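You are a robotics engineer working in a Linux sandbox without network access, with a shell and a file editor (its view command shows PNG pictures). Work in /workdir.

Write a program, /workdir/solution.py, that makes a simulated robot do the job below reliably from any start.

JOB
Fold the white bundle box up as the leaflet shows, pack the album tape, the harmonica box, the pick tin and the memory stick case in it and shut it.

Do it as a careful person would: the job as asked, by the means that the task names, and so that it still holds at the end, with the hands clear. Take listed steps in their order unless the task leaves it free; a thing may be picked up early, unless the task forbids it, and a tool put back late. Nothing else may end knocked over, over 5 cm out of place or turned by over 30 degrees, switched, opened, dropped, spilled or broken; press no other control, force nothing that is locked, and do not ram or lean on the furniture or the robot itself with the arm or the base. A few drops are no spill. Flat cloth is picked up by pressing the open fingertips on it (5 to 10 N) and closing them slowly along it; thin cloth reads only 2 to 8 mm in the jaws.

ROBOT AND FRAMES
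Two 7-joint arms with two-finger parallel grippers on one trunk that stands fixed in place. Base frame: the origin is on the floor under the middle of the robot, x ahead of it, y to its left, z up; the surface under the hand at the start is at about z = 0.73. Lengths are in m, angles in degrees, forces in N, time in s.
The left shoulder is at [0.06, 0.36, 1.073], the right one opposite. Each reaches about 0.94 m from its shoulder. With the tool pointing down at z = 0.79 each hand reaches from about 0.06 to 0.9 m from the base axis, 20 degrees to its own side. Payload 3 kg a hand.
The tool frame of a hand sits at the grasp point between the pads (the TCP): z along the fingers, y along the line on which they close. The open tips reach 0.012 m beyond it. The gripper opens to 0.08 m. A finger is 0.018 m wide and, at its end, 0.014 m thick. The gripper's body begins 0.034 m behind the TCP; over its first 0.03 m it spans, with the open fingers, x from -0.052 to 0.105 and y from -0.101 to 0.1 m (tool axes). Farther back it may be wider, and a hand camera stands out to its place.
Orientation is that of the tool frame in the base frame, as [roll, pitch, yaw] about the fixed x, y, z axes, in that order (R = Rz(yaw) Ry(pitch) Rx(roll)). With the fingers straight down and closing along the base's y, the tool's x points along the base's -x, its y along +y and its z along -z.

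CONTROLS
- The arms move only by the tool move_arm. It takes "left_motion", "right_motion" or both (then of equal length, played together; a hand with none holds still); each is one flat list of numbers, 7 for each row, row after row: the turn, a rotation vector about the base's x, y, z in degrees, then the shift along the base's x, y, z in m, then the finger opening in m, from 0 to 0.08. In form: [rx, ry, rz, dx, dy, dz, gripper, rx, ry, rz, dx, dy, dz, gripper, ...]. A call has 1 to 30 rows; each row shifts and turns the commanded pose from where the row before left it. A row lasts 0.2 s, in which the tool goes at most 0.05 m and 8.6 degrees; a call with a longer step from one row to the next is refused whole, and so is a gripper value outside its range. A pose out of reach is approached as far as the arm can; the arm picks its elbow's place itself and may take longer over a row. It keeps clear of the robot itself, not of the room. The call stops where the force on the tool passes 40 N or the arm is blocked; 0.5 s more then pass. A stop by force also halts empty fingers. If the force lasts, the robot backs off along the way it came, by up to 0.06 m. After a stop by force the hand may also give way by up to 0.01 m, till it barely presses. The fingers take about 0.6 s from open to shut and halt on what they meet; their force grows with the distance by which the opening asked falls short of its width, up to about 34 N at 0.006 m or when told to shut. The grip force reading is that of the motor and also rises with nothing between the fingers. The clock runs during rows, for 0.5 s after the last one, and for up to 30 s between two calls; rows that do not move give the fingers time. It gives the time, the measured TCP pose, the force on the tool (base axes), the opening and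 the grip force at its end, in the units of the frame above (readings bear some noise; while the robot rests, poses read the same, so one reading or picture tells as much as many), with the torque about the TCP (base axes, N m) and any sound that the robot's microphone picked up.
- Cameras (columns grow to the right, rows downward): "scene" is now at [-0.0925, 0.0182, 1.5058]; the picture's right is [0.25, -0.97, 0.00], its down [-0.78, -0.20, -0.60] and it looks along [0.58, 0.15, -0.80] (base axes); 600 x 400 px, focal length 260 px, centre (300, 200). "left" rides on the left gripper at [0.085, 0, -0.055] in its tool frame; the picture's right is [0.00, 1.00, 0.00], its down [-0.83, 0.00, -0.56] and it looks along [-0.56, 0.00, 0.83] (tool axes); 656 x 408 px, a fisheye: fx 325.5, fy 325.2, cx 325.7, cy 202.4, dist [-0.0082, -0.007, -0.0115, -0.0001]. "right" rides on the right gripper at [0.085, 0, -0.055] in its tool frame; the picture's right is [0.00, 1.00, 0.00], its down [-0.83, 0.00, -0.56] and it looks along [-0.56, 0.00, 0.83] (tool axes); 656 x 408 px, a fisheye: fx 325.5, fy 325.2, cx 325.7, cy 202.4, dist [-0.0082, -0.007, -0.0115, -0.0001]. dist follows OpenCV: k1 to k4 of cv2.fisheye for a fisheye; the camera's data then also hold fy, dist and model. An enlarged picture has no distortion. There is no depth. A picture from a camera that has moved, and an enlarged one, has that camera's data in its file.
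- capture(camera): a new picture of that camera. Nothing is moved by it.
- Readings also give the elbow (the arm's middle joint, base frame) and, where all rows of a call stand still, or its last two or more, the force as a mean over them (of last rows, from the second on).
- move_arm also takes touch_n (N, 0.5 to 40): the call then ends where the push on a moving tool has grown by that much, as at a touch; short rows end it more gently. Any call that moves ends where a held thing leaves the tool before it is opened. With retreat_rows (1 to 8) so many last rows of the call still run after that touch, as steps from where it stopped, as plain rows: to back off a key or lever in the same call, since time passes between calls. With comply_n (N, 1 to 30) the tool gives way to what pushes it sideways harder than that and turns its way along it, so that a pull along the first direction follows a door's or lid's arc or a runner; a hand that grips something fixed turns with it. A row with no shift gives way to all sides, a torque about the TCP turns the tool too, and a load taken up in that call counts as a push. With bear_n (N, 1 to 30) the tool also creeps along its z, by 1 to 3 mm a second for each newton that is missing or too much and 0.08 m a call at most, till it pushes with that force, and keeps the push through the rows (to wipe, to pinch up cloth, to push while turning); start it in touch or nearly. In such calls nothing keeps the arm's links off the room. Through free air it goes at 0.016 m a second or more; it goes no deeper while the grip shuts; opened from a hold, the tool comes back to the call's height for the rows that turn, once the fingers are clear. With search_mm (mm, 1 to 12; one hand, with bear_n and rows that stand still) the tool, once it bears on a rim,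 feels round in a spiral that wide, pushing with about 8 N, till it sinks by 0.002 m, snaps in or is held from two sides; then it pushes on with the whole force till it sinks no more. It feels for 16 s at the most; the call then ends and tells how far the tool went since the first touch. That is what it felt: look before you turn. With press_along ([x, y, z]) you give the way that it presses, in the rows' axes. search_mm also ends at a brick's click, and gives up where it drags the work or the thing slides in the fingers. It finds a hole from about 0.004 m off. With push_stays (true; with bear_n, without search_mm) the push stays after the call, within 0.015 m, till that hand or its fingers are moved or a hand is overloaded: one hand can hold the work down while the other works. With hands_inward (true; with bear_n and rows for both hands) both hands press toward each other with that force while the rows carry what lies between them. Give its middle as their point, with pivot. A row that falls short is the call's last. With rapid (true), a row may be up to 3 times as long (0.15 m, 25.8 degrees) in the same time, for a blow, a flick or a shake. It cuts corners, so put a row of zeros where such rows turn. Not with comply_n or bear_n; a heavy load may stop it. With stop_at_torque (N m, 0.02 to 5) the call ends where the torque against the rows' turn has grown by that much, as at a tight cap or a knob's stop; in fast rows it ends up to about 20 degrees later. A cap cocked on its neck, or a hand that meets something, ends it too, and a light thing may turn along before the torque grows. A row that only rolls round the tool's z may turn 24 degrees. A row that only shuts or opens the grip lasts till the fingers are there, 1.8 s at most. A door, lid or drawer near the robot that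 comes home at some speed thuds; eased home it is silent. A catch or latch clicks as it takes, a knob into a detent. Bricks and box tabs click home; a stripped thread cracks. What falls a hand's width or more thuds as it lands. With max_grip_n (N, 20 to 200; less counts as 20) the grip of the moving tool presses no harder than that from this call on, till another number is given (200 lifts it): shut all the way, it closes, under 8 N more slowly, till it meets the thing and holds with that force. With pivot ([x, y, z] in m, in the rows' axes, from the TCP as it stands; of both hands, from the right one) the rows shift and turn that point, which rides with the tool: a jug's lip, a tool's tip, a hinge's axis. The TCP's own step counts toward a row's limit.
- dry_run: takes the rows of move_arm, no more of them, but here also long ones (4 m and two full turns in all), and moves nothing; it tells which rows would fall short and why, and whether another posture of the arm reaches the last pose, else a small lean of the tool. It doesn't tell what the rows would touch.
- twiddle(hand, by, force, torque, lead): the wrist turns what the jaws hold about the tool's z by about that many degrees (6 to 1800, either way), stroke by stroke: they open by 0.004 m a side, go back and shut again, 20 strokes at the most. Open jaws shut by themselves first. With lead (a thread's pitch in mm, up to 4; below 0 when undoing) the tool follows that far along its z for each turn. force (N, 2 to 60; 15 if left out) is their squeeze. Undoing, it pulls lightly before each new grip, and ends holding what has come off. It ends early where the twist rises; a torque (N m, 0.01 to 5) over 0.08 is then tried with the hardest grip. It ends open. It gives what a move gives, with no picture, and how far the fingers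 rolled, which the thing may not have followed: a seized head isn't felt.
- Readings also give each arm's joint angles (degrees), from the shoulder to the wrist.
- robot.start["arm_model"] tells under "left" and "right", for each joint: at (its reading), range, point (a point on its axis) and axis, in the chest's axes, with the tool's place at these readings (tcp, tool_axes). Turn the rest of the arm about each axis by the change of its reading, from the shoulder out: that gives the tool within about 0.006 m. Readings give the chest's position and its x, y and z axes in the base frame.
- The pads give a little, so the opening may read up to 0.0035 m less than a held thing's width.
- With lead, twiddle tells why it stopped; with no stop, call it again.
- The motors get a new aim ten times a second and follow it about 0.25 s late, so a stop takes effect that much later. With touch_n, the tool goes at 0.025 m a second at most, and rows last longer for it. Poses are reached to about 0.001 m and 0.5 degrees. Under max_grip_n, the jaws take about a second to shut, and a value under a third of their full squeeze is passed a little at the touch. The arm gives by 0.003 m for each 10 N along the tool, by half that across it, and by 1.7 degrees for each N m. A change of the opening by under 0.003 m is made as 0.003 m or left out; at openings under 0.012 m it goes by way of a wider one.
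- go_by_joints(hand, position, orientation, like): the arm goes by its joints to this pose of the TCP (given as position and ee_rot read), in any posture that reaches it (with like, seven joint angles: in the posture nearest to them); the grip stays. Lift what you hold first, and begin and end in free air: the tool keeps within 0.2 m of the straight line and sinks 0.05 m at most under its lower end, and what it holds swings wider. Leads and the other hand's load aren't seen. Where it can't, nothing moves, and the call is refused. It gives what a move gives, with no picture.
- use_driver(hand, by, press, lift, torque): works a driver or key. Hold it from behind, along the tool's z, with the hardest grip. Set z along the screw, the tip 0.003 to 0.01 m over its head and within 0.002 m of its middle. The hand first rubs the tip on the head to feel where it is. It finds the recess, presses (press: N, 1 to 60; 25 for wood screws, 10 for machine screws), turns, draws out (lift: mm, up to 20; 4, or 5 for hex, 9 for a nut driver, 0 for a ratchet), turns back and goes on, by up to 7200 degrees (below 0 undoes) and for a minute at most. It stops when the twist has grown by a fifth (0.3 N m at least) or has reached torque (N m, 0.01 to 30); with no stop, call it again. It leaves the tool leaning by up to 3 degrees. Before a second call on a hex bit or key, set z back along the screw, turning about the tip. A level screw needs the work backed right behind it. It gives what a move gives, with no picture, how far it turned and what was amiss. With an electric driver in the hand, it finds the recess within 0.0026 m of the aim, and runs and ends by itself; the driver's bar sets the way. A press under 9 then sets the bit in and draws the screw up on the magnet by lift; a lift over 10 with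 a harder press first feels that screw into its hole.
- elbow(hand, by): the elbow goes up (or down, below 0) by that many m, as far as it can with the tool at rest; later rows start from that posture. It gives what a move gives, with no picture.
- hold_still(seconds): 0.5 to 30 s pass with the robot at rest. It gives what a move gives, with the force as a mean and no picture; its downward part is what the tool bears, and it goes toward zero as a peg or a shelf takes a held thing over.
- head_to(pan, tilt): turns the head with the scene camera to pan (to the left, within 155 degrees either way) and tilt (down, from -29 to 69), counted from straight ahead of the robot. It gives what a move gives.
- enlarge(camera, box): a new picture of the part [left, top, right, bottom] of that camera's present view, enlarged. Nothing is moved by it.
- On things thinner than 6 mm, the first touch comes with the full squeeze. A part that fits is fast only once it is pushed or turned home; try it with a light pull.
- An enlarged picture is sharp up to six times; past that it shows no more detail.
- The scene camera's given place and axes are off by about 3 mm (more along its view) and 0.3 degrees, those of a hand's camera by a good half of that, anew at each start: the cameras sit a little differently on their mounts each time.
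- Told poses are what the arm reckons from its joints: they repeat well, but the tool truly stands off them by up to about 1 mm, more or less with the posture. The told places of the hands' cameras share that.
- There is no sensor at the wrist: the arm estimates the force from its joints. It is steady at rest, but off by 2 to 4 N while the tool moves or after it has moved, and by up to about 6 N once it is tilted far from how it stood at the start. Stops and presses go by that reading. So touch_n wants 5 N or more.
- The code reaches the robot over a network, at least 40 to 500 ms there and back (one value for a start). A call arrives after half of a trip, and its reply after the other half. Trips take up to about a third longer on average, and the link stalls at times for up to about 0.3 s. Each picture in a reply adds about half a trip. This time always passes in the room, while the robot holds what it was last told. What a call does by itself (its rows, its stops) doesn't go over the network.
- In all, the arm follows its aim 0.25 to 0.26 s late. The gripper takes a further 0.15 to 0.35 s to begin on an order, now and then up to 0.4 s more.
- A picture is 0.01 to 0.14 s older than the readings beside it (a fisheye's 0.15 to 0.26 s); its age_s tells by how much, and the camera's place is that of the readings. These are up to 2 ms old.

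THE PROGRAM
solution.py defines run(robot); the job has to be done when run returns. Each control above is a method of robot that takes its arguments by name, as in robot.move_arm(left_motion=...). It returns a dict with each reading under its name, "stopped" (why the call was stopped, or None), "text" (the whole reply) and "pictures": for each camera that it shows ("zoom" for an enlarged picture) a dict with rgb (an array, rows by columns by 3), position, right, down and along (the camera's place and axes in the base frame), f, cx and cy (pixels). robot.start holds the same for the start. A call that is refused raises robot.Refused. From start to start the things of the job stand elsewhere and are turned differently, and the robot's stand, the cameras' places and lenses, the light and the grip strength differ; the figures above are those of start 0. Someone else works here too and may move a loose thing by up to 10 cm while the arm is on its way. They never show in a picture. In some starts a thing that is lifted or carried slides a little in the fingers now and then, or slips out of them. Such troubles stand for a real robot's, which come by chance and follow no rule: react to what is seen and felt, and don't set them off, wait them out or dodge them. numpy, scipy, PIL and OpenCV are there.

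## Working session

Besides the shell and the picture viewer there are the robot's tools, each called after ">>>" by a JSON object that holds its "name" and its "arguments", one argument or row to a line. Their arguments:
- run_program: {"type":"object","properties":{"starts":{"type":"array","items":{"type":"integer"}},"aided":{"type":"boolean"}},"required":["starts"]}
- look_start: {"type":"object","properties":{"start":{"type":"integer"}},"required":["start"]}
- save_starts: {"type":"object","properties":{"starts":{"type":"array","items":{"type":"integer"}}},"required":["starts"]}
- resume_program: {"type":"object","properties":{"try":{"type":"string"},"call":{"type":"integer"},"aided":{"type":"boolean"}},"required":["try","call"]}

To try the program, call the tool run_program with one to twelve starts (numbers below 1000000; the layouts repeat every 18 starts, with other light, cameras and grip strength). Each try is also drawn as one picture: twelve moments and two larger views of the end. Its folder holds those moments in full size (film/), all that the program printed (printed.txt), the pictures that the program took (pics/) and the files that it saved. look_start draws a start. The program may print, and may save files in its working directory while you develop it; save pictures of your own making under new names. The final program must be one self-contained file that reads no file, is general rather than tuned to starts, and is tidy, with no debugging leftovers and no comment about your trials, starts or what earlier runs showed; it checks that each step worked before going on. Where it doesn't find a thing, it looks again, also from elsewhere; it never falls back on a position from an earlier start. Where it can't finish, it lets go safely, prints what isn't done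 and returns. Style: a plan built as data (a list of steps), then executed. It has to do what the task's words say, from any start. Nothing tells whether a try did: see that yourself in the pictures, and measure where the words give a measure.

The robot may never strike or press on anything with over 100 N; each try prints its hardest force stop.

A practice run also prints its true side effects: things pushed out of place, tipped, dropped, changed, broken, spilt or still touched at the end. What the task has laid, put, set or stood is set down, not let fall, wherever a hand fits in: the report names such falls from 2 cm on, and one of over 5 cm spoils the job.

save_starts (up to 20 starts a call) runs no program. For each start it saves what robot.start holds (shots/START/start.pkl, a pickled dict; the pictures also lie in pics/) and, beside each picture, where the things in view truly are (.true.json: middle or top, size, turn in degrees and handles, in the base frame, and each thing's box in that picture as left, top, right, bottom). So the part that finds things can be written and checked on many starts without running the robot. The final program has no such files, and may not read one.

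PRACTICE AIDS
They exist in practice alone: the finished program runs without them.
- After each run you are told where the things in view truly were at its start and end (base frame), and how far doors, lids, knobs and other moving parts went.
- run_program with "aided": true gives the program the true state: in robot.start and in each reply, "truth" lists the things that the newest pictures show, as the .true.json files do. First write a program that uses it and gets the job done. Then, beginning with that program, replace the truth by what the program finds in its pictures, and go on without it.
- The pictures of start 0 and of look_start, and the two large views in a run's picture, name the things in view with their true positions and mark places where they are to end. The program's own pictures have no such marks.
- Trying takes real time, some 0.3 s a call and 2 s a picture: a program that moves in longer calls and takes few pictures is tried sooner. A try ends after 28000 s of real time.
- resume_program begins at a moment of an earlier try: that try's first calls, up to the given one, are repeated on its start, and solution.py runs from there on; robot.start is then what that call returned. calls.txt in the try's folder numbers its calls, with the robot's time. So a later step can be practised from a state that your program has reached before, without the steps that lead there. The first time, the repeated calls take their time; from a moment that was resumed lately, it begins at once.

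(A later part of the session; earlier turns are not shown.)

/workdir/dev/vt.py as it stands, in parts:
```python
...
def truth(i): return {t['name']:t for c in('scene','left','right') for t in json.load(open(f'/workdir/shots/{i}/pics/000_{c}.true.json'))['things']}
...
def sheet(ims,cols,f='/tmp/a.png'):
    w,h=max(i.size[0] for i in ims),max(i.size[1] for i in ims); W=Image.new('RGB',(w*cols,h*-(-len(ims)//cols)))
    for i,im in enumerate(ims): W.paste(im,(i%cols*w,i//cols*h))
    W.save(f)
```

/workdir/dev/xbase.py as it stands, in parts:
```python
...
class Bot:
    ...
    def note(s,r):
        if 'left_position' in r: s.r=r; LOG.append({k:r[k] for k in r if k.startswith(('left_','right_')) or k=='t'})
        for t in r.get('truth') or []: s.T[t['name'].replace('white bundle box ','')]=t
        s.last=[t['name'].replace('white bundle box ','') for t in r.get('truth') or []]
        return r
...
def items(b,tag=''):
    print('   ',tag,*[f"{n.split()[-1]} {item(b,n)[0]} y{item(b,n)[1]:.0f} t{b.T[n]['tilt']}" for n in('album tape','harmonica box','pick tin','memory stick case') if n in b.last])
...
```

```bash
cd /workdir; sed -n 212,236p dev/xbase.py; for r in 029 036 038 053 054 055 056 059; do echo "#### $r"; f=$(ls -d runs/${r}_*)/solution.py; awk '/^def run\(robot\):/{n++} {a[NR]=$0; if(/^def run\(robot\):/ && n==1) s=NR} END{for(i=s;i<=NR-4;i++) print a[i]}' $f; done
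```

```text
    b.go(**{h:[J(128,128,113,26,10),J(85,128,103,22),J(70,128,85,22),J(70,114,52,22),J(last,110,45,22)]},v=10,w=4,hold=hold); b.show('ear',(h,)); state(b,'',(h,))
    b.go(**{h:[J(66,126,55,22),J(64,126,95,22),J(64,126,105,85)]},v=20); state(b,'rel',(h,))
def press(b,h,u,v,R,P,g=80,up=90):
    b.go(**{h:[tip((u,v,up),R,None,g),tip((u,v,10),R,None,g)]}); z=3-P/3.; b.go(**{h:[tip((u,v,z),R,None,g)]},v=3,hold=1)
    e=P-b.force(h)[2]
    if abs(e)>3: b.go(**{h:[tip((u,v,z-e/2.6),R,None,g)]},v=3,hold=1)
def earp(s,e,ph,z=17,off=0,r=44,lean=12):
    k=np.clip((ph-70)/40,0,1); out=np.interp(ph,[60,120],[5,-5]); g=np.interp(ph,[60,120],[36,14])
    R=down(180-90*e,(90*e,lean),(90-90*s,out))
    u=108-r*sd(ph)+(1.5+off)*cd(ph)-13*k; v=83.3+r*cd(ph)+(1.5+off)*sd(ph)
    y=np.sign(R.apply([0,1,0])[0])*s; x=-1
    o=R.apply([x*9,y*g/2,12.5]); o[2]=R.apply([0,y*(g/2+6),12.5])[2]
    return (np.array([s*u,e*v,z])-o,R,g)
def ear(b,h,s,e,top=145,hold=5):
    E=lambda *a,**k: earp(s,e,*a,**k)
    b.go(**{h:[E(0,85,17),E(0,17,17)]})
    b.go(**{h:[E(ph) for ph in (0,20,40)]},v=7); b.show('ear',(h,)); state(b,'',(h,))
    b.go(**{h:[E(ph) for ph in (60,80,100,120,top)]},v=8,hold=hold); b.show('ear',(h,)); state(b,'',(h,))
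    b.go(**{h:[E(120),E(100),E(80),E(75,30,6),E(75,85,12)]},v=20); state(b,'rel',(h,))
def fp(v,z,t=3,g=45,u=0): return pad((u,-v,z),down(180,(270,t)),90,g)
def assume(b,h,pose): b.cmd[h]=(b.O+b.B.apply(pose[0]),b.B*pose[1]); b.g[h]=pose[2]
def lead(v,z,g,t,corner=13,u=0):
    """leading finger of the right hand; corner 13: its outer corner, 0: its pad corner"""
    R=down(180,(270,t)); return (np.array([u,v,z])-R.apply([0,g/2+corner,12.5]),R,g)
def palm(u,z,roll=0,g=10,v=89,lean=12):
#### 029
def run(robot):
    b=Bot(robot); b.frame()
    drag(b,-30,0); carry(b,480,140)
    b.go(left=[far(5,-1)],right=[near(5,-1)],v=2,hold=1); b.show('pre')
    for c,z,c2,z2 in [(5,16,5,5),(13,20,7,5),(21,33,6,5),(30,45,4,3)]:
#### 036
#### 038
def run(robot):
    b=Bot(robot); home(b,483,140); b.g={'left':80,'right':50}
    b.go(left=[pf(1,165,100)],right=[pf(-1,165,100)])
    both(b,[(170,100,4,60),(168,15,4,60)]); both(b,[(165,3,4,60)],v=5)
    both(b,[(152,3,4,60)],v=3,hold=1); b.show('clamp'); state(b,'',('left',))
    for th,N in((28,15),(40,12),(55,9),(70,7),(90,6),(110,6),(125,6),(133,6)):
#### 053
def run(robot):
    b=Bot(robot); home(b,483,140.5); b.g={'left':60,'right':60}
    b.go(left=[tip((60,170,140),down(180),None,80)],right=[tip((-60,-120,140),down(180),None,80)])
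    byj(b,'left',tip((0,130,120),HL,None,80),15); byj(b,'right',tip((0,-100,120),HR,None,80),-10)
    press(b,'right',0,-50,HR,22); b.show('hold')
    ear(b,'left',-1,1,168); ear(b,'left',1,1,168)
    palm_on(b)
    ear(b,'right',-1,-1,156); ear(b,'right',1,-1,156)
    b.frame()
    b.go(right=[trail(-200,85,45,3),trail(-200,8,45,3)]); b.go(right=[trail(-199,-.5,45,3)],v=3)
    for w in((-188.7,-.5,45,3),(-188.3,5,45,12),(-186.2,12,45,22),(-180.3,25,45,25),(-174.8,36,45,25),(-161,55,45,25),(-140,70,45,20)):
        b.go(right=[trail(*w)],v=3,w=4,hold=1); b.show(f'{w}'); state(b,'',('right',))
#### 054
def run(robot):
    b=Bot(robot); home(b,483,140.5); b.g={'left':30,'right':36}
    assume(b,'left',palm(-1,43,0,30)); home(b,487,141)
    E=lambda *a,**k: earp(1,-1,*a,**k)
    b.go(right=[E(80,30,8),E(80,17,4)]); b.go(right=[E(ph) for ph in (100,120,140,160)],v=9,hold=5); state(b,'',('right',))
    b.go(right=[E(140),E(115),E(90),E(80,30,6),E(80,85,12)],v=25); state(b,'rel',('right',))
    b.go(right=[trail(-200,85,45,3),trail(-200,8,45,3)]); b.go(right=[trail(-199,-.5,45,3)],v=3)
    for w in((-188.7,-.5,45,3),(-188.3,5,45,12),(-186.2,12,45,22),(-180.3,23,45,27),(-174,28,45,30),(-166,31,45,30),(-156,34,45,30),(-145,40,45,25),(-130,50,45,20),(-112,58,45,15)):
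        b.go(right=[trail(*w)],v=3,w=4,hold=1); b.show(f'{w}'); state(b,'',('right',))
    b.go(right=[trail(-135,60,45,15),trail(-160,75,45,10),trail(-165,85,0,10)]); state(b,'rel',('right',))
#### 055
def run(robot):
    b=Bot(robot); home(b,483,140.5); b.g={'left':30,'right':36}
    assume(b,'left',palm(-1,43,0,30)); home(b,487,141)
    b.go(right=[trail(-200,85,80,3),trail(-200,8,80,3)]); b.go(right=[trail(-199,-.5,80,3)],v=3)
    b.go(right=[trail(*w) for w in((-188,-.5,80,3),(-186,12,80,3),(-179.5,24,80,3),(-170,33,80,3))],v=3,w=4,hold=1); b.show('bite'); state(b,'',('right',))
    b.go(right=[trail(*w) for w in((-186,24,80,3),(-200,10,80,8),(-200,2.5,80,10))],v=6,hold=1); b.show('rel'); state(b,'',('right',))
    for w in((-190,3,80,12),(-186,8,80,20),(-181,18,80,25),(-172,32,80,28),(-155,48,80,28),(-130,62,70,20),(-108,68,45,10)):
        b.go(right=[trail(*w)],v=4,w=4,hold=1); b.show(f'{w}'); state(b,'',('right',))
    b.go(right=[trail(-150,75,45,10),trail(-170,100,30,10),lead(-170,100,0,10)]); state(b,'rel',('right',))
#### 056
def run(robot):
    b=Bot(robot); home(b,483,140.5); b.g={'left':30,'right':0}
    assume(b,'left',palm(-1,43,0,30)); home(b,488,142.3); b.B=rot('z',.6)
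    b.go(right=[lead(-180,95,0,10),lead(-180,55,0,15)])
    b.go(right=[lead(-150,60,0,18),lead(-122,68,0,20),lead(-95,75,20,20)],v=8,hold=1); state(b,'',('right',))
    for w in((-78,76,30,20),(-66,73,30,20),(-55.5,66,30,20),(-61.5,52,28,15,0),(-62,40,27,8,0),(-66,29,23,3,0),(-72,20,17,0,0),(-77,16,12,0,0),(-79.5,14,7,0,0),(-79.5,8,7,0,0),(-79.5,4,7,0,0)):
        b.go(right=[lead(*w)],v=4,w=5,hold=1,soft=True); b.show(f'{w}'); state(b,'',('right',)); print(b.extra())
    b.go(right=[lead(-68,6,30,0,0)],hold=2); b.go(right=[lead(-68,90,30,0,0)],hold=1,soft=True); state(b,'rel',('right',)); print(b.extra())
#### 059
def run(robot):
    b=Bot(robot); home(b,483,140.5); b.g={'left':30,'right':30}
    assume(b,'left',palm(-1,43,0,30)); home(b,488,142.3); b.B=rot('z',.6); assume(b,'right',lead(-55.5,66,30,20))
    def step(W,hold=1,v=4):
        b.go(right=[lead(*w) for w in W],v=v,w=5,hold=hold,soft=True); b.show(f'{W[-1]}'); state(b,'',('right',)); e=b.extra(); e and print(e)
    step([(-56,55,38,15,0),(-46,49,46,10,0),(-36,42,56,5,0)])
    step([(-39.7,26.7,52,0,0)])
    step([(-47.8,17,44,-2,0)])
    step([(-58,10.5,33,-3,0)])
    step([(-66,10,24,-3,0)])
    step([(-74,10.5,14,-1,0)],3)
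    step([(-80,11,6,1,0)],3)
    step([(-83,11,0,2,0)],3)
    step([(-83,10,0,0,0)],3)
    step([(-83,4,0,0,0)],3)
    step([(-83,-1,0,0,0)],3)
    step([(-83,8,0,0,0),(-76,8,14,0,0)],3)
    step([(-76,1,14,0,0)],3)
    step([(-76,12,14,0,0),(-68,12,30,0,0),(-68,90,30,0,0)],3,10)
    b.zoom((0,-70,30),130)
```

```bash
cd /workdir; for r in 065 066 072 076 077; do echo "#### $r"; f=$(ls -d runs/${r}_*)/solution.py; awk '/^def run\(robot\):/{n++} {a[NR]=$0; if(/^def run\(robot\):/ && n==1) s=NR} END{for(i=s;i<=NR-4;i++) print a[i]}' $f; done; cat dev/kin.py | tail -32; ls runs | tail -5; ls runs/077*
```

```text
#### 065
def run(robot):
    b=Bot(robot); home(b,534,171); b.B=rot('z',20); b.g={'left':30,'right':30}
    b.go(left=[(np.array([150,260,200]),None,46)])
    slide(b,555,215,35)
    V=205
    b.go(left=[pc(1,175,120,3.5,46,V,-20)]); b.go(right=[pc(-1,175,120,1.5,80,V,-20)]); print(b.r['left_joint angles'],b.r['right_joint angles'],swivel('left',b.r['left_joint angles']))
    crack(b,1,102,42.5,V,19,-20); crack(b,-1,102,42.5,V,19,-20)
    X=lambda s,u,z,t=4: xf(s,u,z,t,30,V+25)
    b.go(left=[pc(1,175,70,3.5,46,V,-20),X(1,165,70),X(1,165,40)],right=[pc(-1,175,70,3.5,46,V,-20),X(-1,165,70),X(-1,165,40)]); state(b,'',('scene','left')); b.frame()
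    def sw(P,**kw): b.go(left=[X(1,*p) for p in P],right=[X(-1,*p) for p in P],**kw); b.show('sw'); state(b,'',('left','right'))
    sw([(155,2),(141,2)],v=8)
    sw([(*wsweep(th,N),4) for th,N in((25,12),(40,9))],v=4)
    sw([(*wsweep(th,N),4) for th,N in((55,7),(70,6),(90,5))],v=5)
    sw([(*wsweep(th,N),t) for th,N,t in((105,5,7),(120,5,10))]+[(81,22,13),(81,12,13)],v=5)
    sw([(81,4,13)],v=3,hold=15)
    sw([(82,20,13),(90,35,13),(110,45,8),(130,60,4)],v=10)
    b.zoom((0,200,20),220)
#### 066
def run(robot):
    b=Bot(robot); home(b,555,216); b.B=rot('z',35); b.g={'left':46,'right':30}
    V=210
    b.go(left=[pc(1,175,120,3.5,46,V,0)]); b.go(right=[pc(-1,175,120,1.5,80,V,-25)])
    crack(b,1,102,42.5,V,18,-25); crack(b,-1,102,42.5,V,18,-25)
    X=lambda s,u,z,t=4: xf(s,u,z,t,30,V+25)
    b.go(left=[pc(1,175,70,3.5,46,V,-20),X(1,165,70),X(1,165,40)],right=[pc(-1,175,70,3.5,46,V,-20),X(-1,165,70),X(-1,165,40)]); state(b,'',('scene','left')); b.frame()
    def sw(P,**kw): b.go(left=[X(1,*p) for p in P],right=[X(-1,*p) for p in P],**kw); b.show('sw'); state(b,'',('left','right'))
    sw([(155,2),(141,2)],v=8)
    sw([(*wsweep(th,N),4) for th,N in((25,12),(40,9))],v=4)
    sw([(*wsweep(th,N),4) for th,N in((55,7),(70,6),(90,5))],v=5)
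    sw([(*wsweep(th,N),t) for th,N,t in((105,5,7),(120,5,10))]+[(81,22,13),(81,12,13)],v=5)
    sw([(81,4,13)],v=3,hold=15)
    sw([(82,20,13),(90,35,13),(110,45,8),(130,60,4)],v=10)
    b.zoom((0,200,20),220)
#### 072
def run(robot):
    b=Bot(robot); home(b,558,216.5); b.B=rot('z',34.3); b.g={'left':30,'right':30}
    b.go(right=[(np.array([-150,200,130]),None,30),sidegrip(130,30),sidegrip(40,30)],left=[(np.array([130,230,150]),None,30)])
    b.go(right=[sidegrip(40,0)],hold=2); slide2(b,500,10,5); b.frame()
    D=16
    b.go(left=[fl(330,150,0,80,D),fl(373,130,35,80,D),fl(373,22,35,80,D)]); print(b.r['left_joint angles'],b.r['right_joint angles'])
    b.go(right=[sidegrip(40,0,6)],w=1.5,hold=1); b.show('tilt'); state(b,'',('left','right'))
    b.go(left=[fl(343,22,35,80,D)],v=10)
    b.go(right=[sidegrip(40,0,0),sidegrip(36,0)],w=1.5,v=2,hold=1); b.show('down'); state(b,'',('left',))
    E=lambda th,zh,lean,g: fl(300+43*cd(th),zh+43*sd(th),lean,g,D)
    b.go(left=[E(*w) for w in((0,22,35,30),(20,16,32,16),(45,8,26,8),(70,1,20,0))],v=5,w=4,hold=1); b.show('70'); state(b,'',('left',))
    b.go(left=[E(*w) for w in((90,1,0,0),(113,1,-23,0))],v=5,w=4,hold=1); b.show('113'); state(b,'',('left',))
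    def rim(th,r,g,N=0):
        v,z=300.5+r*cd(th)+(1.5-N)*sd(th),1.5+r*sd(th)-(1.5-N)*cd(th)
        return fl(v,z,-np.degrees(np.arcsin(max(0,z-5)/g)),g,0)
    for w in((113,27,55,2),(135,28,55,4),(160,29,55,4)):
        b.go(left=[rim(*w)],v=4,w=4,hold=1); b.show(f'{w}'); state(b,'',('left',))
    b.go(left=[fl(271,0,3,55,0)],v=3,hold=25); b.show('pressed'); state(b,'',('left',))
    b.go(left=[fl(273,17,0,55,0),fl(286,34,0,60,0),fl(300,50,0,60,0),fl(320,80,10,40,0)],v=8); state(b,'rel',('left',))
    b.zoom((0,250,20),220)
    b.go(left=[ol(335,70,38,22),ol(335,48,38,22)],right=[sidegrip(36,0),sidegrip(40,0,8)],w=2,hold=1); b.show('tilt'); state(b,'',('left','right'))
    b.go(left=[ol(298,45,38,22)],v=10)
    b.go(right=[sidegrip(40,0,0),sidegrip(35,0)],w=1.5,v=2,hold=1); b.show('down'); state(b,'',('left',))
    for A in((20,35,50),(65,80),(90,),(100,)):
        b.go(left=[ol(86.5+215*cd(a),1.5+215*sd(a),38,22) for a in A],v=12,hold=1); b.show(f'{A}'); state(b,'',('left','right'))
    b.zoom((0,80,120),300)
    b.go(left=[ol(86.5+215*cd(a),1.5+215*sd(a),38,22) for a in(80,60,45)]+[ol(300,160,38,22)],v=15); state(b,'rel',('left','right'))
    b.zoom((0,80,120),300)
#### 076
def run(robot):
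    b=Bot(robot); home(b,500,9); b.B=rot('z',5); b.g={'left':0,'right':0}; assume(b,'right',sidegrip(36,0))
    b.go(left=[pinch(a) for a in(10,25,40,52)],v=14,hold=1); b.show('lift'); state(b,'',('left','scene'))
    b.go(left=[pinch(35),pinch(24,100),pinch(24,100,20),pinch(24,95,40,35)],v=14,hold=1); b.show('rel'); state(b,'',('left','scene'))
    b.go(left=[ol(350,150,20,22),ol(335,50,33,22),ol(296,52,33,22)]); b.show('under'); state(b,'',('left','scene'))
    b.go(left=[ol(86.5+215*cd(a),1.5+215*sd(a),33,22) for a in (20,35,50,65,80,92,102)],v=16,hold=1); b.show('up'); state(b,'',('left','scene'))
    b.go(left=[ol(86.5+215*cd(a),1.5+215*sd(a),33,22) for a in(80,60,45)]+[ol(300,160,33,22),ol(300,260,0,22)],v=25); state(b,'rel',('left','scene'))
    b.go(right=[sidegrip(40,30),sidegrip(130,30)]); state(b)
    pack(b)
    b.go(right=[sg(110,24)]); state(b,'',('right','scene')); b.zoom((0,80,40),250)
#### 077
def run(robot):
    b=Bot(robot); home(b,499,11); b.B=rot('z',5); b.g={'left':0,'right':24}
    b.go(right=[sg(110,24),sg(110,24),sg(44,24)],left=[fo(335,220,20,22),fo(335,110,33,22),fo(310,110,33,22)]); b.go(right=[sg(44,0)],hold=3); b.go(right=[sg(40,0)]); b.show('grip')
    b.go(left=[fo(86.5+215*cd(a),1.5+215*sd(a),33,22) for a in(32,50,65,80,90,100)],v=16,hold=1); b.show('up'); state(b,'',('left','scene'))
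    b.go(left=[lidq(30,130),lidq(42,102)],v=10); b.show('42'); state(b,'',('left','scene'))
    b.go(right=[sg(42,20)],hold=2); b.go(right=[sg(80,20,-80),(np.array([-100,-190,110]),down(270,(270,20)),60),tuck(-170,80)],v=25); state(b,'off',('left','scene','right'))
    b.go(left=[lidq(55,82,30),clampl(20,97),clampl(20)],v=6,w=3,hold=1); b.show('clamp'); state(b,'',('left','scene','right')); b.zoom((0,0,60),160)
    b.go(right=[tuck(-112,72)],v=15)
    for w in((-98,72),(-89,65),(-78,60),(-64,58)):
        b.go(right=[tuck(*w)],v=4); b.show(f'{w}'); state(b,'',('right','left'))
    b.zoom((0,0,60),160)
    b.go(left=[clampl(15),clampl(10)],v=3,w=1.5,hold=1); b.show('in'); state(b,'',('right','left'))
    b.go(right=[tuck(-100,62)],v=8); b.show('back'); state(b,'',('right','left'))
    b.go(left=[clampl(0),clampl(0,n=5)],v=3,w=1.5,hold=5); b.show('shut'); state(b,'',('right','left')); print(b.extra())
    p,R,g=clampl(0)
    b.go(left=[(p+(0,6,10),R,g),(p+(0,30,120),R,g)],right=[tuck(-110,70),tuck(-160,150)],v=15); state(b,'end',('left','scene','right'))
    b.robot.hold_still(seconds=20); state(b,'later',('left','scene','right')); b.zoom((0,0,60),160)
       'box':seg(T(-36,-15,-62),T(-36,15,-62),17),
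       'l7':seg(T(0,0,-130),T(0,0,-250),47),'grip':seg(T(30,0,-132),T(62,0,-132),26)}
    return S
def spheres(h,q,g=40,side=-1):
    P,A,p,R=fk(h,q); S=hand_spheres(p,R,g); w=P[5]; a=A[5]*side; f=A[4]; f=f*np.sign(f@(P[3]-w))
    S['l6']=seg(w,P[6],48)
    S['wrist']=seg(w-a*5,w+a*75,50)
    S['fore']=np.vstack([seg(w+f*200,w+f*384,58),seg(w+a*75,w+f*200+a*60,40)])
    S['elbow']=seg(P[3]-A[3]*60,P[3]+A[3]*60,62)
    S['upper']=seg(P[0],P[2],62)
    S['sh']=seg(P[0]-A[1]*60,P[0]+A[1]*60,66)
    S['base']=np.vstack([seg(P[0],P[0]-(0,0,200),66),seg(P[0]-(20,0,280),P[0]-(60,0,280),90)])
    return S
def gap(S,T):
    best=(1e9,)
    for a in S:
        for b in T:
            d=(np.linalg.norm(S[a][:,None,:3]-T[b][None,:,:3],axis=2)-S[a][:,None,3]-T[b][None,:,3]).min()
            if d<best[0]: best=(round(d),a,b)
    return best
def ik(h,p,R,q0,sw=None,it=60):
    """nearest solution (least-norm steps); with sw the swivel is held"""
    q=np.array(q0,float); lo,hi=np.array(M[h]['range']).T
    for _ in range(it):
        P,A,t,Q=fk(h,q); e=np.r_[p-t,200*Rot.from_matrix(R@Q.T).as_rotvec()]
        J=np.vstack([np.cross(A,t-P).T,200*A.T])
        if sw is not None:
            s=swivel(h,q); J=np.vstack([J,[200*(swivel(h,q+np.eye(7)[i]*.01)-s)/.01 for i in range(7)]]); e=np.r_[e,200*np.radians(sw-s)]
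        n=np.linalg.norm(e)
        if n<.05: break
        q=np.clip(q+np.degrees(J.T@np.linalg.solve(J@J.T+30*np.eye(len(e)),e*min(1,60/n))),lo,hi)
    return q,n
073_start13
074_start13
075_start13
076_start13
077_start13
calls.txt
film
film.png
log.pkl
pics
printed.txt
solution.py
```

```bash
cd /workdir; for r in 029 036 038; do echo "#### $r"; f=$(ls -d runs/${r}_*)/solution.py; tac $f | awk '{print} /^def run\(robot\)/{exit}' | tac; done; head -24 dev/kin.py | cut -c1-260; cat dev/lib.py dev/sheet.py; for i in 038 053 055 059; do echo "## $i"; cat runs/${i}_*/printed.txt | cut -c1-220 | head -50; done
```

```text
#### 029
def run(robot):
    b=Bot(robot); b.frame()
    drag(b,-30,0); carry(b,480,140)
    b.go(left=[far(5,-1)],right=[near(5,-1)],v=2,hold=1); b.show('pre')
    for c,z,c2,z2 in [(5,16,5,5),(13,20,7,5),(21,33,6,5),(30,45,4,3)]:
        b.go(left=[far(c,z)],right=[near(c2,z2)],v=2,hold=1); b.show(f'{c},{z}'); state(b,'',('left',))
    b.go(left=[far(42,47,5),far(53,45,10)],v=3,hold=1); b.show('90'); state(b,'',('left',)); print(b.extra())
    b.go(left=[far(68,41,15),far(83,32,20)],v=3,hold=1); b.show('135'); state(b,'',('left',))
    b.zoom()
#### 036
def run(robot):
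    b=Bot(robot); home(b,480,140); b.g={'left':80,'right':50}
    crack(b,1); crack(b,-1)
#### 038
def run(robot):
    b=Bot(robot); home(b,483,140); b.g={'left':80,'right':50}
    b.go(left=[pf(1,165,100)],right=[pf(-1,165,100)])
    both(b,[(170,100,4,60),(168,15,4,60)]); both(b,[(165,3,4,60)],v=5)
    both(b,[(152,3,4,60)],v=3,hold=1); b.show('clamp'); state(b,'',('left',))
    for th,N in((28,15),(40,12),(55,9),(70,7),(90,6),(110,6),(125,6),(133,6)):
        both(b,[sweep(th,N)+(4,60)],v=4,hold=1); b.show(f'th{th}'); state(b,'',('left',))
    b.zoom((0,0,20),220)
    b.robot.hold_still(seconds=5)
    both(b,[sweep(110,0)+(4,60),(125,42,4,60),(135,42,4,60),(135,100,4,60)],v=8); state(b,'rel',('left','scene'))
import pickle,numpy as np
from scipy.spatial.transform import Rotation as Rot
M=pickle.load(open('/workdir/shots/0/start.pkl','rb'))['arm_model']
CH=np.array([0,0,1073.1])
def rod(a,t):
    K=np.array([[0,-a[2],a[1]],[a[2],0,-a[0]],[-a[1],a[0],0]]); return np.eye(3)+np.sin(t)*K+(1-np.cos(t))*K@K
PT={h:np.array(M[h]['point'])*1000+CH for h in M}; AX={h:np.array(M[h]['axis'])/np.linalg.norm(M[h]['axis'],axis=1)[:,None] for h in M}
def fk(h,q):
    R=np.eye(3); t=np.zeros(3); P=[];A=[]
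    for i in range(7):
        P.append(R@PT[h][i]+t); A.append(R@AX[h][i])
        Q=rod(AX[h][i],np.radians(q[i]-M[h]['at'][i])); t=t+R@(PT[h][i]-Q@PT[h][i]); R=R@Q
    return np.array(P),np.array(A),R@(np.array(M[h]['tcp'])*1000+CH)+t,R@np.array(M[h]['tool_axes']).T
def swivel(h,q):
    P,A,p,R=fk(h,q); w=P[5]-P[0]; w/=np.linalg.norm(w); e=P[3]-P[0]; e-=w*(e@w); up=np.array([0,0,1.])-w*w[2]; up/=np.linalg.norm(up)
    return np.degrees(np.arctan2(e@np.cross(up,w),e@up))   # + = elbow to the left
def seg(a,b,r,n=None):
    n=n or max(2,int(np.linalg.norm(b-a)/20)+1); return np.c_[np.linspace(a,b,n),np.full(n,r)]
def hand_spheres(p,R,g=40):
    T=lambda x,y,z: p+R@np.array([x,y,z],float)
    S={'body':np.vstack([seg(T(0,-82,-54),T(0,82,-54),20)]+[seg(T(x,-80,-80),T(x,80,-80),22) for x in(-9,9)]),
       'fingers':np.vstack([np.vstack([seg(T(0,s*(g/2+7),4),T(0,s*(g/2+7),-6),8.5),seg(T(0,s*(g/2+9),-10),T(0,s*(g/2+15),-30),11)]) for s in(-1,1)]),
       'cam':np.vstack([seg(T(85,0,-57),T(85,0,-60),25),seg(T(85,0,-80),T(40,0,-100),14)]),
       'box':seg(T(-36,-15,-62),T(-36,15,-62),17),
import json,numpy as np,cv2
from PIL import Image
def load(f):
    d=json.load(open(f[:-4]+'.json')); d={k:(np.array(v) if isinstance(v,list) else v) for k,v in d.items()}
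    d['rgb']=np.array(Image.open(f).convert('RGB')); return d
def project(pic,P):
    Q=(np.asarray(P)-pic['position'])@np.array([pic['right'],pic['down'],pic['along']]).T
    x,y,z=Q[...,0],Q[...,1],Q[...,2]
    if pic.get('model')=='fisheye':
        r=np.hypot(x,y)+1e-12; t=np.arctan2(r,z); k=pic['dist']
        td=t*(1+k[0]*t**2+k[1]*t**4+k[2]*t**6+k[3]*t**8)
        return np.stack([pic['cx']+pic['f']*td*x/r,pic['cy']+pic['fy']*td*y/r],-1)
    return np.stack([pic['cx']+pic['f']*x/z,pic['cy']+pic.get('fy',pic['f'])*y/z],-1)
import sys,glob
from PIL import Image,ImageDraw
# usage: sheet.py run cols [pattern] [scale] [first] [last]
run=sorted(glob.glob(f'/workdir/runs/*{sys.argv[1]}_*'))[-1] if sys.argv[1]!='last' else sorted(glob.glob('/workdir/runs/*'))[-1]
cols=int(sys.argv[2]); pat=sys.argv[3] if len(sys.argv)>3 else 'zoom'; sc=float(sys.argv[4]) if len(sys.argv)>4 else 1
fs=[f for f in sorted(glob.glob(run+'/pics/*.png')) if any(p in f.split('/')[-1] for p in pat.split(',')) and '/000_' not in f]
if len(sys.argv)>5: fs=fs[int(sys.argv[5]):int(sys.argv[6]) if len(sys.argv)>6 else None]
if not fs: Image.new("RGB",(20,20)).save("/tmp/a.png"); sys.exit("no pictures")
w,h=int(600*sc),int(400*sc)
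W=Image.new('RGB',(w*cols,h*(-(-len(fs)//cols))))
for i,f in enumerate(fs):
    im=Image.open(f).convert('RGB').resize((w,h),Image.LANCZOS); ImageDraw.Draw(im).text((3,3),f.split('/')[-1][:-4],fill=(255,255,0)); W.paste(im,((i%cols)*w,(i//cols)*h))
W.save('/tmp/a.png'); print(run,len(fs))
## 038
clamp t 72.5 l p[164.1  15.4  18.6] f[6.6 1.5 0.2] g60.0 r p[-164.    15.6   16.6] f[-5.8  0.   2.6] g60.0  
     box [0. 1. 1.] 0.0 0 ls=14 rs=16
th28 t 74.6 l p[159.   15.5  32. ] f[12.5  4.2  1.4] g60.0 r p[-159.3   16.2   29.1] f[-11.5   1.4   2.5] g60.0  
     box [0. 1. 1.] 0.0 0 ls=29 rs=32
th40 t 76.5 l p[153.8  15.1  39.8] f[9.3 1.9 0.5] g60.0 r p[-153.7   15.6   37.6] f[-7.   1.2  0.8] g60.0  
     box [1. 0. 1.] 0.0 0 ls=40 rs=43
th55 t 78.6 l p[144.3  15.6  48.2] f[ 7.5  3.9 -1.5] g60.0 r p[-144.3   15.7   46.9] f[-5.7  1.5  0. ] g60.0  
     box [0. 1. 2.] 0.0 0 ls=56 rs=57
th70 t 80.7 l p[133.   14.9  54.1] f[ 7.5  1.9 -0.2] g60.0 r p[-133.2   15.1   52.7] f[-4.8  0.2  0.5] g60.0  
     box [1. 0. 2.] 0.0 0 ls=68 rs=73
th90 t 82.9 l p[116.2  15.   57.9] f[ 4.9  0.9 -0.8] g60.0 r p[-116.7   15.9   57.1] f[-2.7 -0.5  1.1] g60.0  
     box [0. 1. 2.] 0.0 0 ls=90 rs=91
th110 t 85.0 l p[102.4  15.2  54.9] f[4.4 1.4 0.7] g60.0 r p[-102.3   15.    54.6] f[-3.5 -0.3  1.4] g60.0  
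     box [0. 1. 1.] 0.0 0 ls=109 rs=110
th125 t 86.9 l p[92.1 15.2 50.8] f[4.8 2.3 0.5] g60.0 r p[-91.5  15.8  50.4] f[-2.7 -0.5  1.8] g60.0  
     box [0. 1. 1.] 0.0 0 ls=124 rs=124
th133 t 88.6 l p[87.5 15.  47.1] f[4.1 1.7 2.9] g60.0 r p[-87.4  15.2  46.1] f[-2.7  0.   2.9] g60.0  
     box [0. 1. 1.] 0.0 0 ls=132 rs=132
    rel box [0. 1. 1.] 0.0 0 ls=77 rs=78
## 053
left [-68.2  15.7  73.  151.6  -7.7  23.  -78.9] [-68.4, 15.8, 73.2, 151.6, -8.1, 23.1, -78.5]
right [ 15.7  23.5  25.8 126.7  -1.7  24.2 -49.6] [16.2, 23.4, 25.3, 126.8, -1.4, 24.2, -49.8]
hold t 114.3 l p[ -0.2 132.6 134.7] f[2.1 2.2 0.2] g80.0 r p[  0.2 -52.3  15.3] f[-4.4 -6.5 20.1] g79.8  
ear t 121.5 l p[-76.3  53.   28.2] f[ 2.3  3.4 -0.6] g14.0  
     box [0.  0.5 1. ] 0.0 0 ls=66 rs=78 lbe=162
    rel box [0.  0.5 1. ] 0.0 0 ls=66 rs=78 lbe=86
ear t 131.8 l p[76.2 52.3 27.8] f[ 0.1  3.4 -0.1] g14.0  
     box [1.  0.5 1. ] 0.0 0 ls=66 rs=67 lbe=86 rbe=163
    rel box [1.  0.5 1. ] 0.0 0 ls=66 rs=67 rbe=86
far t 139.1 l p[-2.4 82.2 22.5] f[-0.9  2.6 11.8] g10.1 r p[  1.1 -51.6  15.5] f[-2.  -3.9 18.8] g80.0  
     box [1.  0.5 1. ] 0.0 0 ls=66 rs=88 lbe=86 rbe=87
near t 144.3 l p[-2.7 82.1 21.6] f[-1.9  1.9  9.2] g10.1 r p[-120.9  -47.4   55.9] f[-1.1 -0.8  0.9] g0.0  
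level t 146.4 l p[-0.5 82.9 16.5] f[-4.4  1.6 22.3] g29.7 r p[-133.5  -47.2   55.8] f[-0.5  0.5  1.2] g0.0  
     box [3.  0.5 1. ] 0.0 0 ls=89 rs=90 lbe=86 rbe=87
ear t 155.1 r p[-68.1 -55.2  28.7] f[ 0.9 -0.1  1.8] g14.0  
     box [3.  0.5 1. ] 0.0 0 ls=90 rs=90 lfe=171 lbe=86 rbe=87
    rel box [4.  0.5 1. ] 0.0 0 ls=90 rs=90 lfe=91 lbe=86 rbe=87
ear t 165.3 r p[ 67.3 -54.9  28.4] f[-0.6 -0.2  0.6] g14.0  
     box [4.  0.5 1. ] 0.0 0 ls=90 rs=90 rfe=156 lbe=86 rbe=87
    rel box [4.  0.5 1. ] 0.0 0 ls=90 rs=90 rfe=83 lbe=86 rbe=87
(-188.7, -0.5, 45, 3) t 174.9 l p[-3.3 82.7 16.1] f[-0.6  2.3 22.3] g29.9 r p[   0.  -171.7   13.6] f[ -0.5 -12.7   3.6] g46.2  
     box [0. 0. 1.] 0.0 0 ls=90 lfe=91 rfe=83 lbe=86 rbe=87
(-188.3, 5, 45, 12) t 176.8 l p[-3.1 83.5 16.3] f[-0.6  5.  22.1] g29.9 r p[   0.1 -173.    20.5] f[  1.  -11.4  -0.6] g46.5  
     box [0. 1. 2.] 0.0 0 ls=90 lfe=91 rfe=83 lbe=86 rbe=87 fw=2
(-186.2, 12, 45, 22) t 178.9 l p[-3.2 84.4 16.4] f[-0.5  6.4 22.2] g29.9 r p[   0.3 -174.6   32.3] f[ -2.1 -12.9   1.6] g46.5  
     box [1. 2. 1.] 0.0 0 ls=90 lfe=91 rfe=83 lbe=86 rbe=87 fw=3 wt=4 iw=4
(-180.3, 25, 45, 25) t 181.1 l p[-3.1 84.7 16.4] f[-0.5  7.5 21.9] g29.9 r p[   0.5 -170.8   46.4] f[ -1.6 -14.3   3.5] g46.5  
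     box [1. 2. 1.] 1.0 0 ls=90 lfe=91 rfe=83 lbe=87 rbe=87 fw=4 wt=11 iw=11
(-174.8, 36, 45, 25) t 183.4 l p[-3.  84.9 16.4] f[-0.3  7.5 21.9] g29.9 r p[   0.8 -164.2   58. ] f[ -0.8 -13.1   4.3] g46.2  
     box [1. 2. 1.] 1.0 0 ls=90 lfe=91 rfe=83 lbe=87 rbe=87 fw=4 wt=21 iw=15
(-161, 55, 45, 25) t 186.3 l p[-3.  84.8 16.4] f[-0.2  6.8 22.1] g29.9 r p[  -0.3 -145.5   76.1] f[ 0.  -0.8  0. ] g45.1  
     box [1. 2. 1.] 1.0 0 ls=90 lfe=91 rfe=83 lbe=87 rbe=87 wt=9
(-140, 70, 45, 20) t 189.4 l p[-2.9 84.4 16.4] f[ 0.2  5.9 22.3] g29.9 r p[  -0.2 -123.6   89.4] f[-0.6 -1.   0.6] g45.1  
     box [1. 2. 1.] 1.0 0 ls=90 lfe=91 rfe=83 lbe=87 rbe=87 wt=9
## 055
bite t 185.6 l p[-2.7 84.7 16.4] f[ 1.  10.3 21.4] g29.9 r p[   2.  -136.2   51.3] f[ -2.2 -16.1  10.8] g80.0  
     box [1. 2. 1.] 1.0 0 ls=90 lfe=91 rfe=93 lbe=87 rbe=87 wt=14 iw=34
rel t 188.9 l p[-2.7 84.4 16.4] f[ 0.2  9.2 22.6] g29.9 r p[   0.9 -162.9   21.8] f[-0.6  0.   0.5] g80.0  
     box [1. 2. 1.] 1.0 0 ls=90 lfe=91 rfe=93 lbe=87 rbe=87 wt=2 iw=13
(-190, 3, 80, 12) t 190.8 l p[-2.7 84.2 16.4] f[ 1.1  7.9 21.9] g29.9 r p[   1.2 -153.4   23.8] f[-0.1 -1.9  0.4] g80.0  
     box [1. 2. 1.] 1.0 0 ls=90 lfe=91 rfe=93 lbe=87 rbe=87 wt=2 iw=13
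(-186, 8, 80, 20) t 192.7 l p[-2.7 84.1 16.4] f[ 0.4  8.8 22.1] g29.9 r p[   0.7 -153.5   33.5] f[ 0.4 -2.8  1.8] g80.0  
     box [1. 2. 1.] 1.0 0 ls=90 lfe=91 rfe=93 lbe=87 rbe=87 wt=4 iw=17
(-181, 18, 80, 25) t 194.7 l p[-2.7 84.  16.4] f[ 0.9  7.8 21.9] g29.9 r p[   0.8 -150.1   46.6] f[ 0.3 -4.   2.5] g80.0  
     box [1. 2. 1.] 1.0 0 ls=90 lfe=91 rfe=93 lbe=87 rbe=87 fw=4 wt=7 iw=20
(-172, 32, 80, 28) t 197.0 l p[-2.7 84.  16.4] f[ 1.1  7.8 21.8] g29.9 r p[   0.5 -142.3   62. ] f[-0.2 -4.9  1.2] g80.0  
     box [1. 2. 4.] 1.0 2 ls=90 rs=90 lfe=91 rfe=93 lbe=89 rbe=89 fw=8 wt=9 iw=23 bw=2
(-155, 48, 80, 28) t 199.5 l p[-2.7 84.  16.4] f[ 1.1  7.7 22. ] g29.9 r p[   0.5 -126.6   78.6] f[ 0.3 -6.8  2.1] g80.0  
     box [1. 2. 3.] 1.0 1 ls=90 rs=90 lfe=91 rfe=93 lbe=88 rbe=89 fw=16 wt=14 iw=32
(-130, 62, 70, 20) t 202.2 l p[-2.6 83.9 16.5] f[ 1.2  7.3 21.9] g29.9 r p[   1.3 -102.1   85.5] f[-0.8 -5.3  0.4] g70.8  
     box [1. 2. 8.] 1.0 4 ls=90 rs=90 lfe=91 rfe=93 lbe=94 rbe=92 fw=40 wt=8 iw=19 bw=4
(-108, 68, 45, 10) t 204.2 l p[-2.6 83.8 16.4] f[ 1.1  7.2 21.9] g29.9 r p[  1.1 -87.9  84.1] f[ 0.6 -3.4  0. ] g45.1  
     box [1. 2. 4.] 1.0 2 ls=90 rs=90 lfe=91 rfe=93 lbe=90 rbe=90 fw=66 wt=6 iw=17 bw=2
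    rel box [1. 1. 1.] 1.0 0 ls=89 rs=89 lfe=91 lbe=90 rbe=88 fw=31 wt=3 iw=14
## 059
(-36, 42, 56, 5, 0) t 220.4 l p[-2.8 82.1 16.3] f[ 1.   5.9 22.8] g29.9 r p[  0.1 -64.3  52.9] f[-1.7 -1.5  2.9] g55.9  
     box [-0.  -0.3  1. ] 1.0 0 ls=89 rs=89 lfe=97 rfe=97 lbe=90 rbe=89 fw=91 wt=75 iw=29
(-39.7, 26.7, 52, 0, 0) t 222.5 l p[-2.8 82.  16.3] f[ 1.5  5.7 21.8] g29.9 r p[  0.6 -65.2  40.5] f[-0.3 -0.1  5.1] g52.2  
     box [-0.  -0.3  1. ] 1.0 0 ls=89 rs=90 lfe=92 rfe=93 lbe=90 rbe=89 fw=90 wt=91 iw=29
(-47.8, 17, 44, -2, 0) t 224.4 l p[-2.8 82.  16.3] f[ 1.6  5.5 21.5] g29.9 r p[  0.6 -68.2  31.5] f[-0.3  1.3  3.5] g44.4  
     box [-0.  -0.3  1. ] 1.0 0 ls=90 rs=90 lfe=90 rfe=90 lbe=87 rbe=86 fw=90 wt=98 iw=37
  (left the tool, row 2 )
(-58, 10.5, 33, -3, 0) t 227.8 l p[-3.  81.7 16.4] f[ 2.8  6.1 19.1] g30.1 r p[  0.9 -72.6  25.1] f[-0.4  0.7  3.1] g34.0  
     box [-0.  -0.3  1. ] 1.0 0 ls=90 rs=90 lfe=90 rfe=90 lbe=86 rbe=86 fw=90 wt=97 iw=52
(-66, 10, 24, -3, 0) t 229.3 l p[-3.  81.7 16.3] f[ 3.   6.4 19. ] g30.1 r p[  1.3 -76.6  24.8] f[0.4 0.4 4.1] g26.0  
     box [-0.  -0.3  1. ] 1.0 0 ls=90 rs=90 lfe=90 rfe=90 lbe=86 rbe=86 fw=90 wt=97 iw=61
(-74, 10.5, 14, -1, 0) t 231.2 l p[-2.9 81.4 16.4] f[ 3.1  6.2 18.7] g30.1 r p[  1.3 -80.   25.5] f[-1.7 -0.5  7. ] g19.1  
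     box [-0.  -0.3  1. ] 1.0 0 ls=90 rs=90 lfe=90 rfe=90 lbe=86 rbe=86 fw=90 wt=80 iw=86
(-80, 11, 6, 1, 0) t 233.6 l p[-3.  80.9 16.4] f[ 2.4  3.9 18.7] g30.1 r p[  1.1 -85.8  26.2] f[ 0.5 -7.7  9. ] g9.0  
     box [-0.  -1.3  1. ] 1.0 0 ls=90 rs=90 lfe=90 rfe=90 lbe=86 rbe=86 fw=90 wt=70 iw=110
(-83, 11, 0, 2, 0) t 235.5 l p[-3.  81.  16.4] f[ 2.5  3.9 18.7] g30.1 r p[  1.1 -85.8  26.2] f[ 2.1 -6.   7.4] g9.0  
     box [-0.  -1.3  1. ] 1.0 0 ls=90 rs=90 lfe=90 rfe=90 lbe=86 rbe=86 fw=90 wt=70 iw=110
(-83, 10, 0, 0, 0) t 237.4 l p[-3.  81.  16.4] f[ 2.1  4.5 19. ] g30.1 r p[  1.1 -85.6  26. ] f[ -0.8 -10.1  12.5] g9.0  
     box [-0.  -1.3  1. ] 1.0 0 ls=90 rs=90 lfe=90 rfe=90 lbe=86 rbe=86 fw=90 wt=72 iw=108
(-83, 4, 0, 0, 0) t 239.4 l p[-3.  81.1 16.4] f[ 3.   4.6 18.1] g30.1 r p[  1.2 -85.5  26. ] f[ -5.2 -14.6  25.9] g9.0  
     box [-0.  -1.3  1. ] 1.0 0 ls=90 rs=90 lfe=90 rfe=90 lbe=86 rbe=86 fw=90 wt=72 iw=108
(-83, -1, 0, 0, 0) t 241.3 l p[-2.1 81.7 16.7] f[4.2 3.  2.4] g29.9 r p[  2.1 -85.5  25.8] f[-0.  -2.6  4.5] g9.0 stopped in row 4 (ri 
     box [ 1.  -1.3  1. ] 1.0 0 ls=90 rs=90 lfe=90 rfe=90 lbe=86 rbe=86 fw=90 wt=73 iw=107
stops so far: 1, the hardest at 42 N | stopped in row 4 (right hand): the force on the tool passed its limit at 42 N (the readings are from after the stop); the commanded pose is now the measured one
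(-76, 8, 14, 0, 0) t 243.9 l p[-2.4 81.7 16.8] f[2.7 4.4 4.1] g30.1 r p[ -0.6 -82.8  20.2] f[-1.  -2.5  5.8] g14.3  
     box [ 1.  -0.3  1. ] 1.0 0 ls=90 rs=89 lfe=90 rfe=90 lbe=86 rbe=86 fw=90 wt=82 iw=97
heard: click, click | stops so far: 1, the hardest at 42 N
(-76, 1, 14, 0, 0) t 246.0 l p[-2.4 81.6 16.8] f[3.3 4.6 3.6] g30.1 r p[ -0.4 -82.3  19.7] f[-5.  -5.4 19.1] g15.0  
     box [ 1.  -0.3  1. ] 1.0 0 ls=90 rs=89 lfe=90 rfe=90 lbe=86 rbe=86 fw=90 wt=85 iw=94
stops so far: 1, the hardest at 42 N
(-68, 90, 30, 0, 0) t 250.3 l p[-2.5 81.6 16.7] f[2.3 4.1 4.3] g30.1 r p[ -0.3 -82.3 101.2] f[ 0.2 -2.1 -0.5] g30.6  
     box [ 1.  -0.3  1. ] 1.0 0 ls=90 rs=89 lfe=90 rfe=90 lbe=86 rbe=86 fw=90 wt=85 iw=94
stops so far: 1, the hardest at 42 N
```

```bash
cd /workdir; python3 - <<'E'
exec(open('dev/vt.py').read())
ims=[Image.open(f'/workdir/shots/{i}/pics/000_scene.png').convert('RGB') for i in (0,4,7,1,5,8)]
sheet(ims,2)
for i in range(18):
    T=truth(i)
    print(i,' | '.join(f"{n.replace('white bundle box','box')[:10]} {np.round(np.array(t['centre'][:2])*1000).astype(int)} {t.get('yaw')}" for n,t in T.items() if 'centre' in t and not n.startswith('white bundle box ')))
E
```

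```text
0 box [558 235] 19.0 | album tape [609 -96] -91.0 | harmonica  [519 -94] -91.0 | pick tin [435 -41] -91.0 | memory sti [ 433 -136] -91.0 | bundle goo [514 -93] -91.0
1 box [453 217] 16.0 | album tape [ 547 -146] -92.0 | harmonica  [ 457 -143] -92.0 | pick tin [374 -91] -92.0 | memory sti [ 371 -186] -92.0 | box leafle [773 246] -92.0
2 box [523 122] -2.0 | album tape [ 591 -292] -99.0 | harmonica  [ 502 -277] -99.0 | pick tin [ 426 -214] -99.0 | memory sti [ 411 -308] -99.0 | bundle goo [ 497 -276] -99.0 | box leafle [817 106] -93.0
3 box [450 168] 13.0 | album tape [ 596 -163] -84.0 | harmonica  [ 507 -172] -84.0 | pick tin [ 417 -131] -84.0 | memory sti [ 427 -226] -84.0 | bundle goo [ 502 -173] -84.0 | box leafle [810 226] -79.0
4 box [462 224] 17.0 | album tape [536 -65] -78.0 | harmonica  [448 -83] -78.0 | pick tin [354 -51] -78.0 | memory sti [ 373 -144] -78.0 | box leafle [741 329] -90.0
5 box [489  69] 6.0 | album tape [ 409 -286] 107.0 | harmonica  [ 495 -260] 107.0 | pick tin [ 591 -283] 107.0 | memory sti [ 564 -192] 107.0 | bundle goo [ 500 -258] 107.0
6 box [495 185] 13.0 | album tape [ 592 -144] -86.0 | harmonica  [ 502 -151] -86.0 | pick tin [ 413 -107] -86.0 | memory sti [ 420 -202] -86.0 | box leafle [824 193] -86.0 | bundle goo [ 497 -151] -86.0
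7 box [458 266] -11.0 | album tape [ 531 -107] -95.0 | harmonica  [441 -98] -95.0 | pick tin [361 -41] -95.0 | memory sti [ 352 -135] -95.0 | box leafle [748 262] -91.0 | bundle goo [436 -98] -95.0
8 box [561 267] -2.0 | album tape [ 572 -175] -173.0 | harmonica  [561 -85] -173.0 | pick tin [599   5] -173.0 | memory sti [505  -7] -173.0 | bundle goo [560 -80] -173.0
9 box [534 239] 20.0 | album tape [ 633 -107] -95.0 | harmonica  [543 -98] -95.0 | pick tin [463 -41] -95.0 | memory sti [ 455 -135] -95.0 | bundle goo [538 -98] -95.0 | box leafle [854 328] -86.0
10 box [561 186] 27.0 | album tape [ 685 -100] -74.0 | harmonica  [ 599 -124] -74.0 | pick tin [503 -99] -74.0 | memory sti [ 529 -190] -74.0 | bundle goo [ 594 -125] -74.0
11 box [545 122] 13.0 | album tape [ 620 -234] -105.0 | harmonica  [ 533 -210] -105.0 | pick tin [ 464 -139] -105.0 | memory sti [ 439 -231] -105.0 | box leafle [853 147] -91.0 | bundle goo [ 528 -209] -105.0
12 box [576 251] 30.0 | album tape [ 553 -226] -174.0 | harmonica  [ 543 -136] -174.0 | pick tin [585 -47] -174.0 | memory sti [490 -56] -174.0 | bundle goo [ 543 -131] -174.0
13 box [508 153] 32.0 | album tape [ 606 -227] -92.0 | harmonica  [ 516 -224] -92.0 | pick tin [ 432 -172] -92.0 | memory sti [ 430 -267] -92.0 | box leafle [804 138] -90.0 | bundle goo [ 511 -224] -92.0
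14 box [514 218] 2.0 | album tape [ 640 -198] -87.0 | harmonica  [ 550 -202] -87.0 | pick tin [ 462 -156] -87.0 | memory sti [ 467 -251] -87.0 | box leafle [828 206] -93.0 | bundle goo [ 545 -202] -87.0
15 box [521 223] 8.0 | album tape [ 452 -217] -180.0 | harmonica  [ 452 -127] -180.0 | pick tin [502 -42] -180.0 | memory sti [407 -42] -180.0 | box leafle [803 289] -94.0 | bundle goo [ 452 -122] -180.0
16 box [446 137] -15.0 | album tape [ 573 -195] -87.0 | harmonica  [ 483 -200] -87.0 | pick tin [ 396 -154] -87.0 | memory sti [ 400 -249] -87.0 | bundle goo [ 478 -200] -87.0 | box leafle [827 139] -87.0
17 box [559 189] 19.0 | album tape [ 688 -122] -79.0 | harmonica  [ 600 -139] -79.0 | pick tin [ 507 -106] -79.0 | memory sti [ 525 -199] -79.0
```

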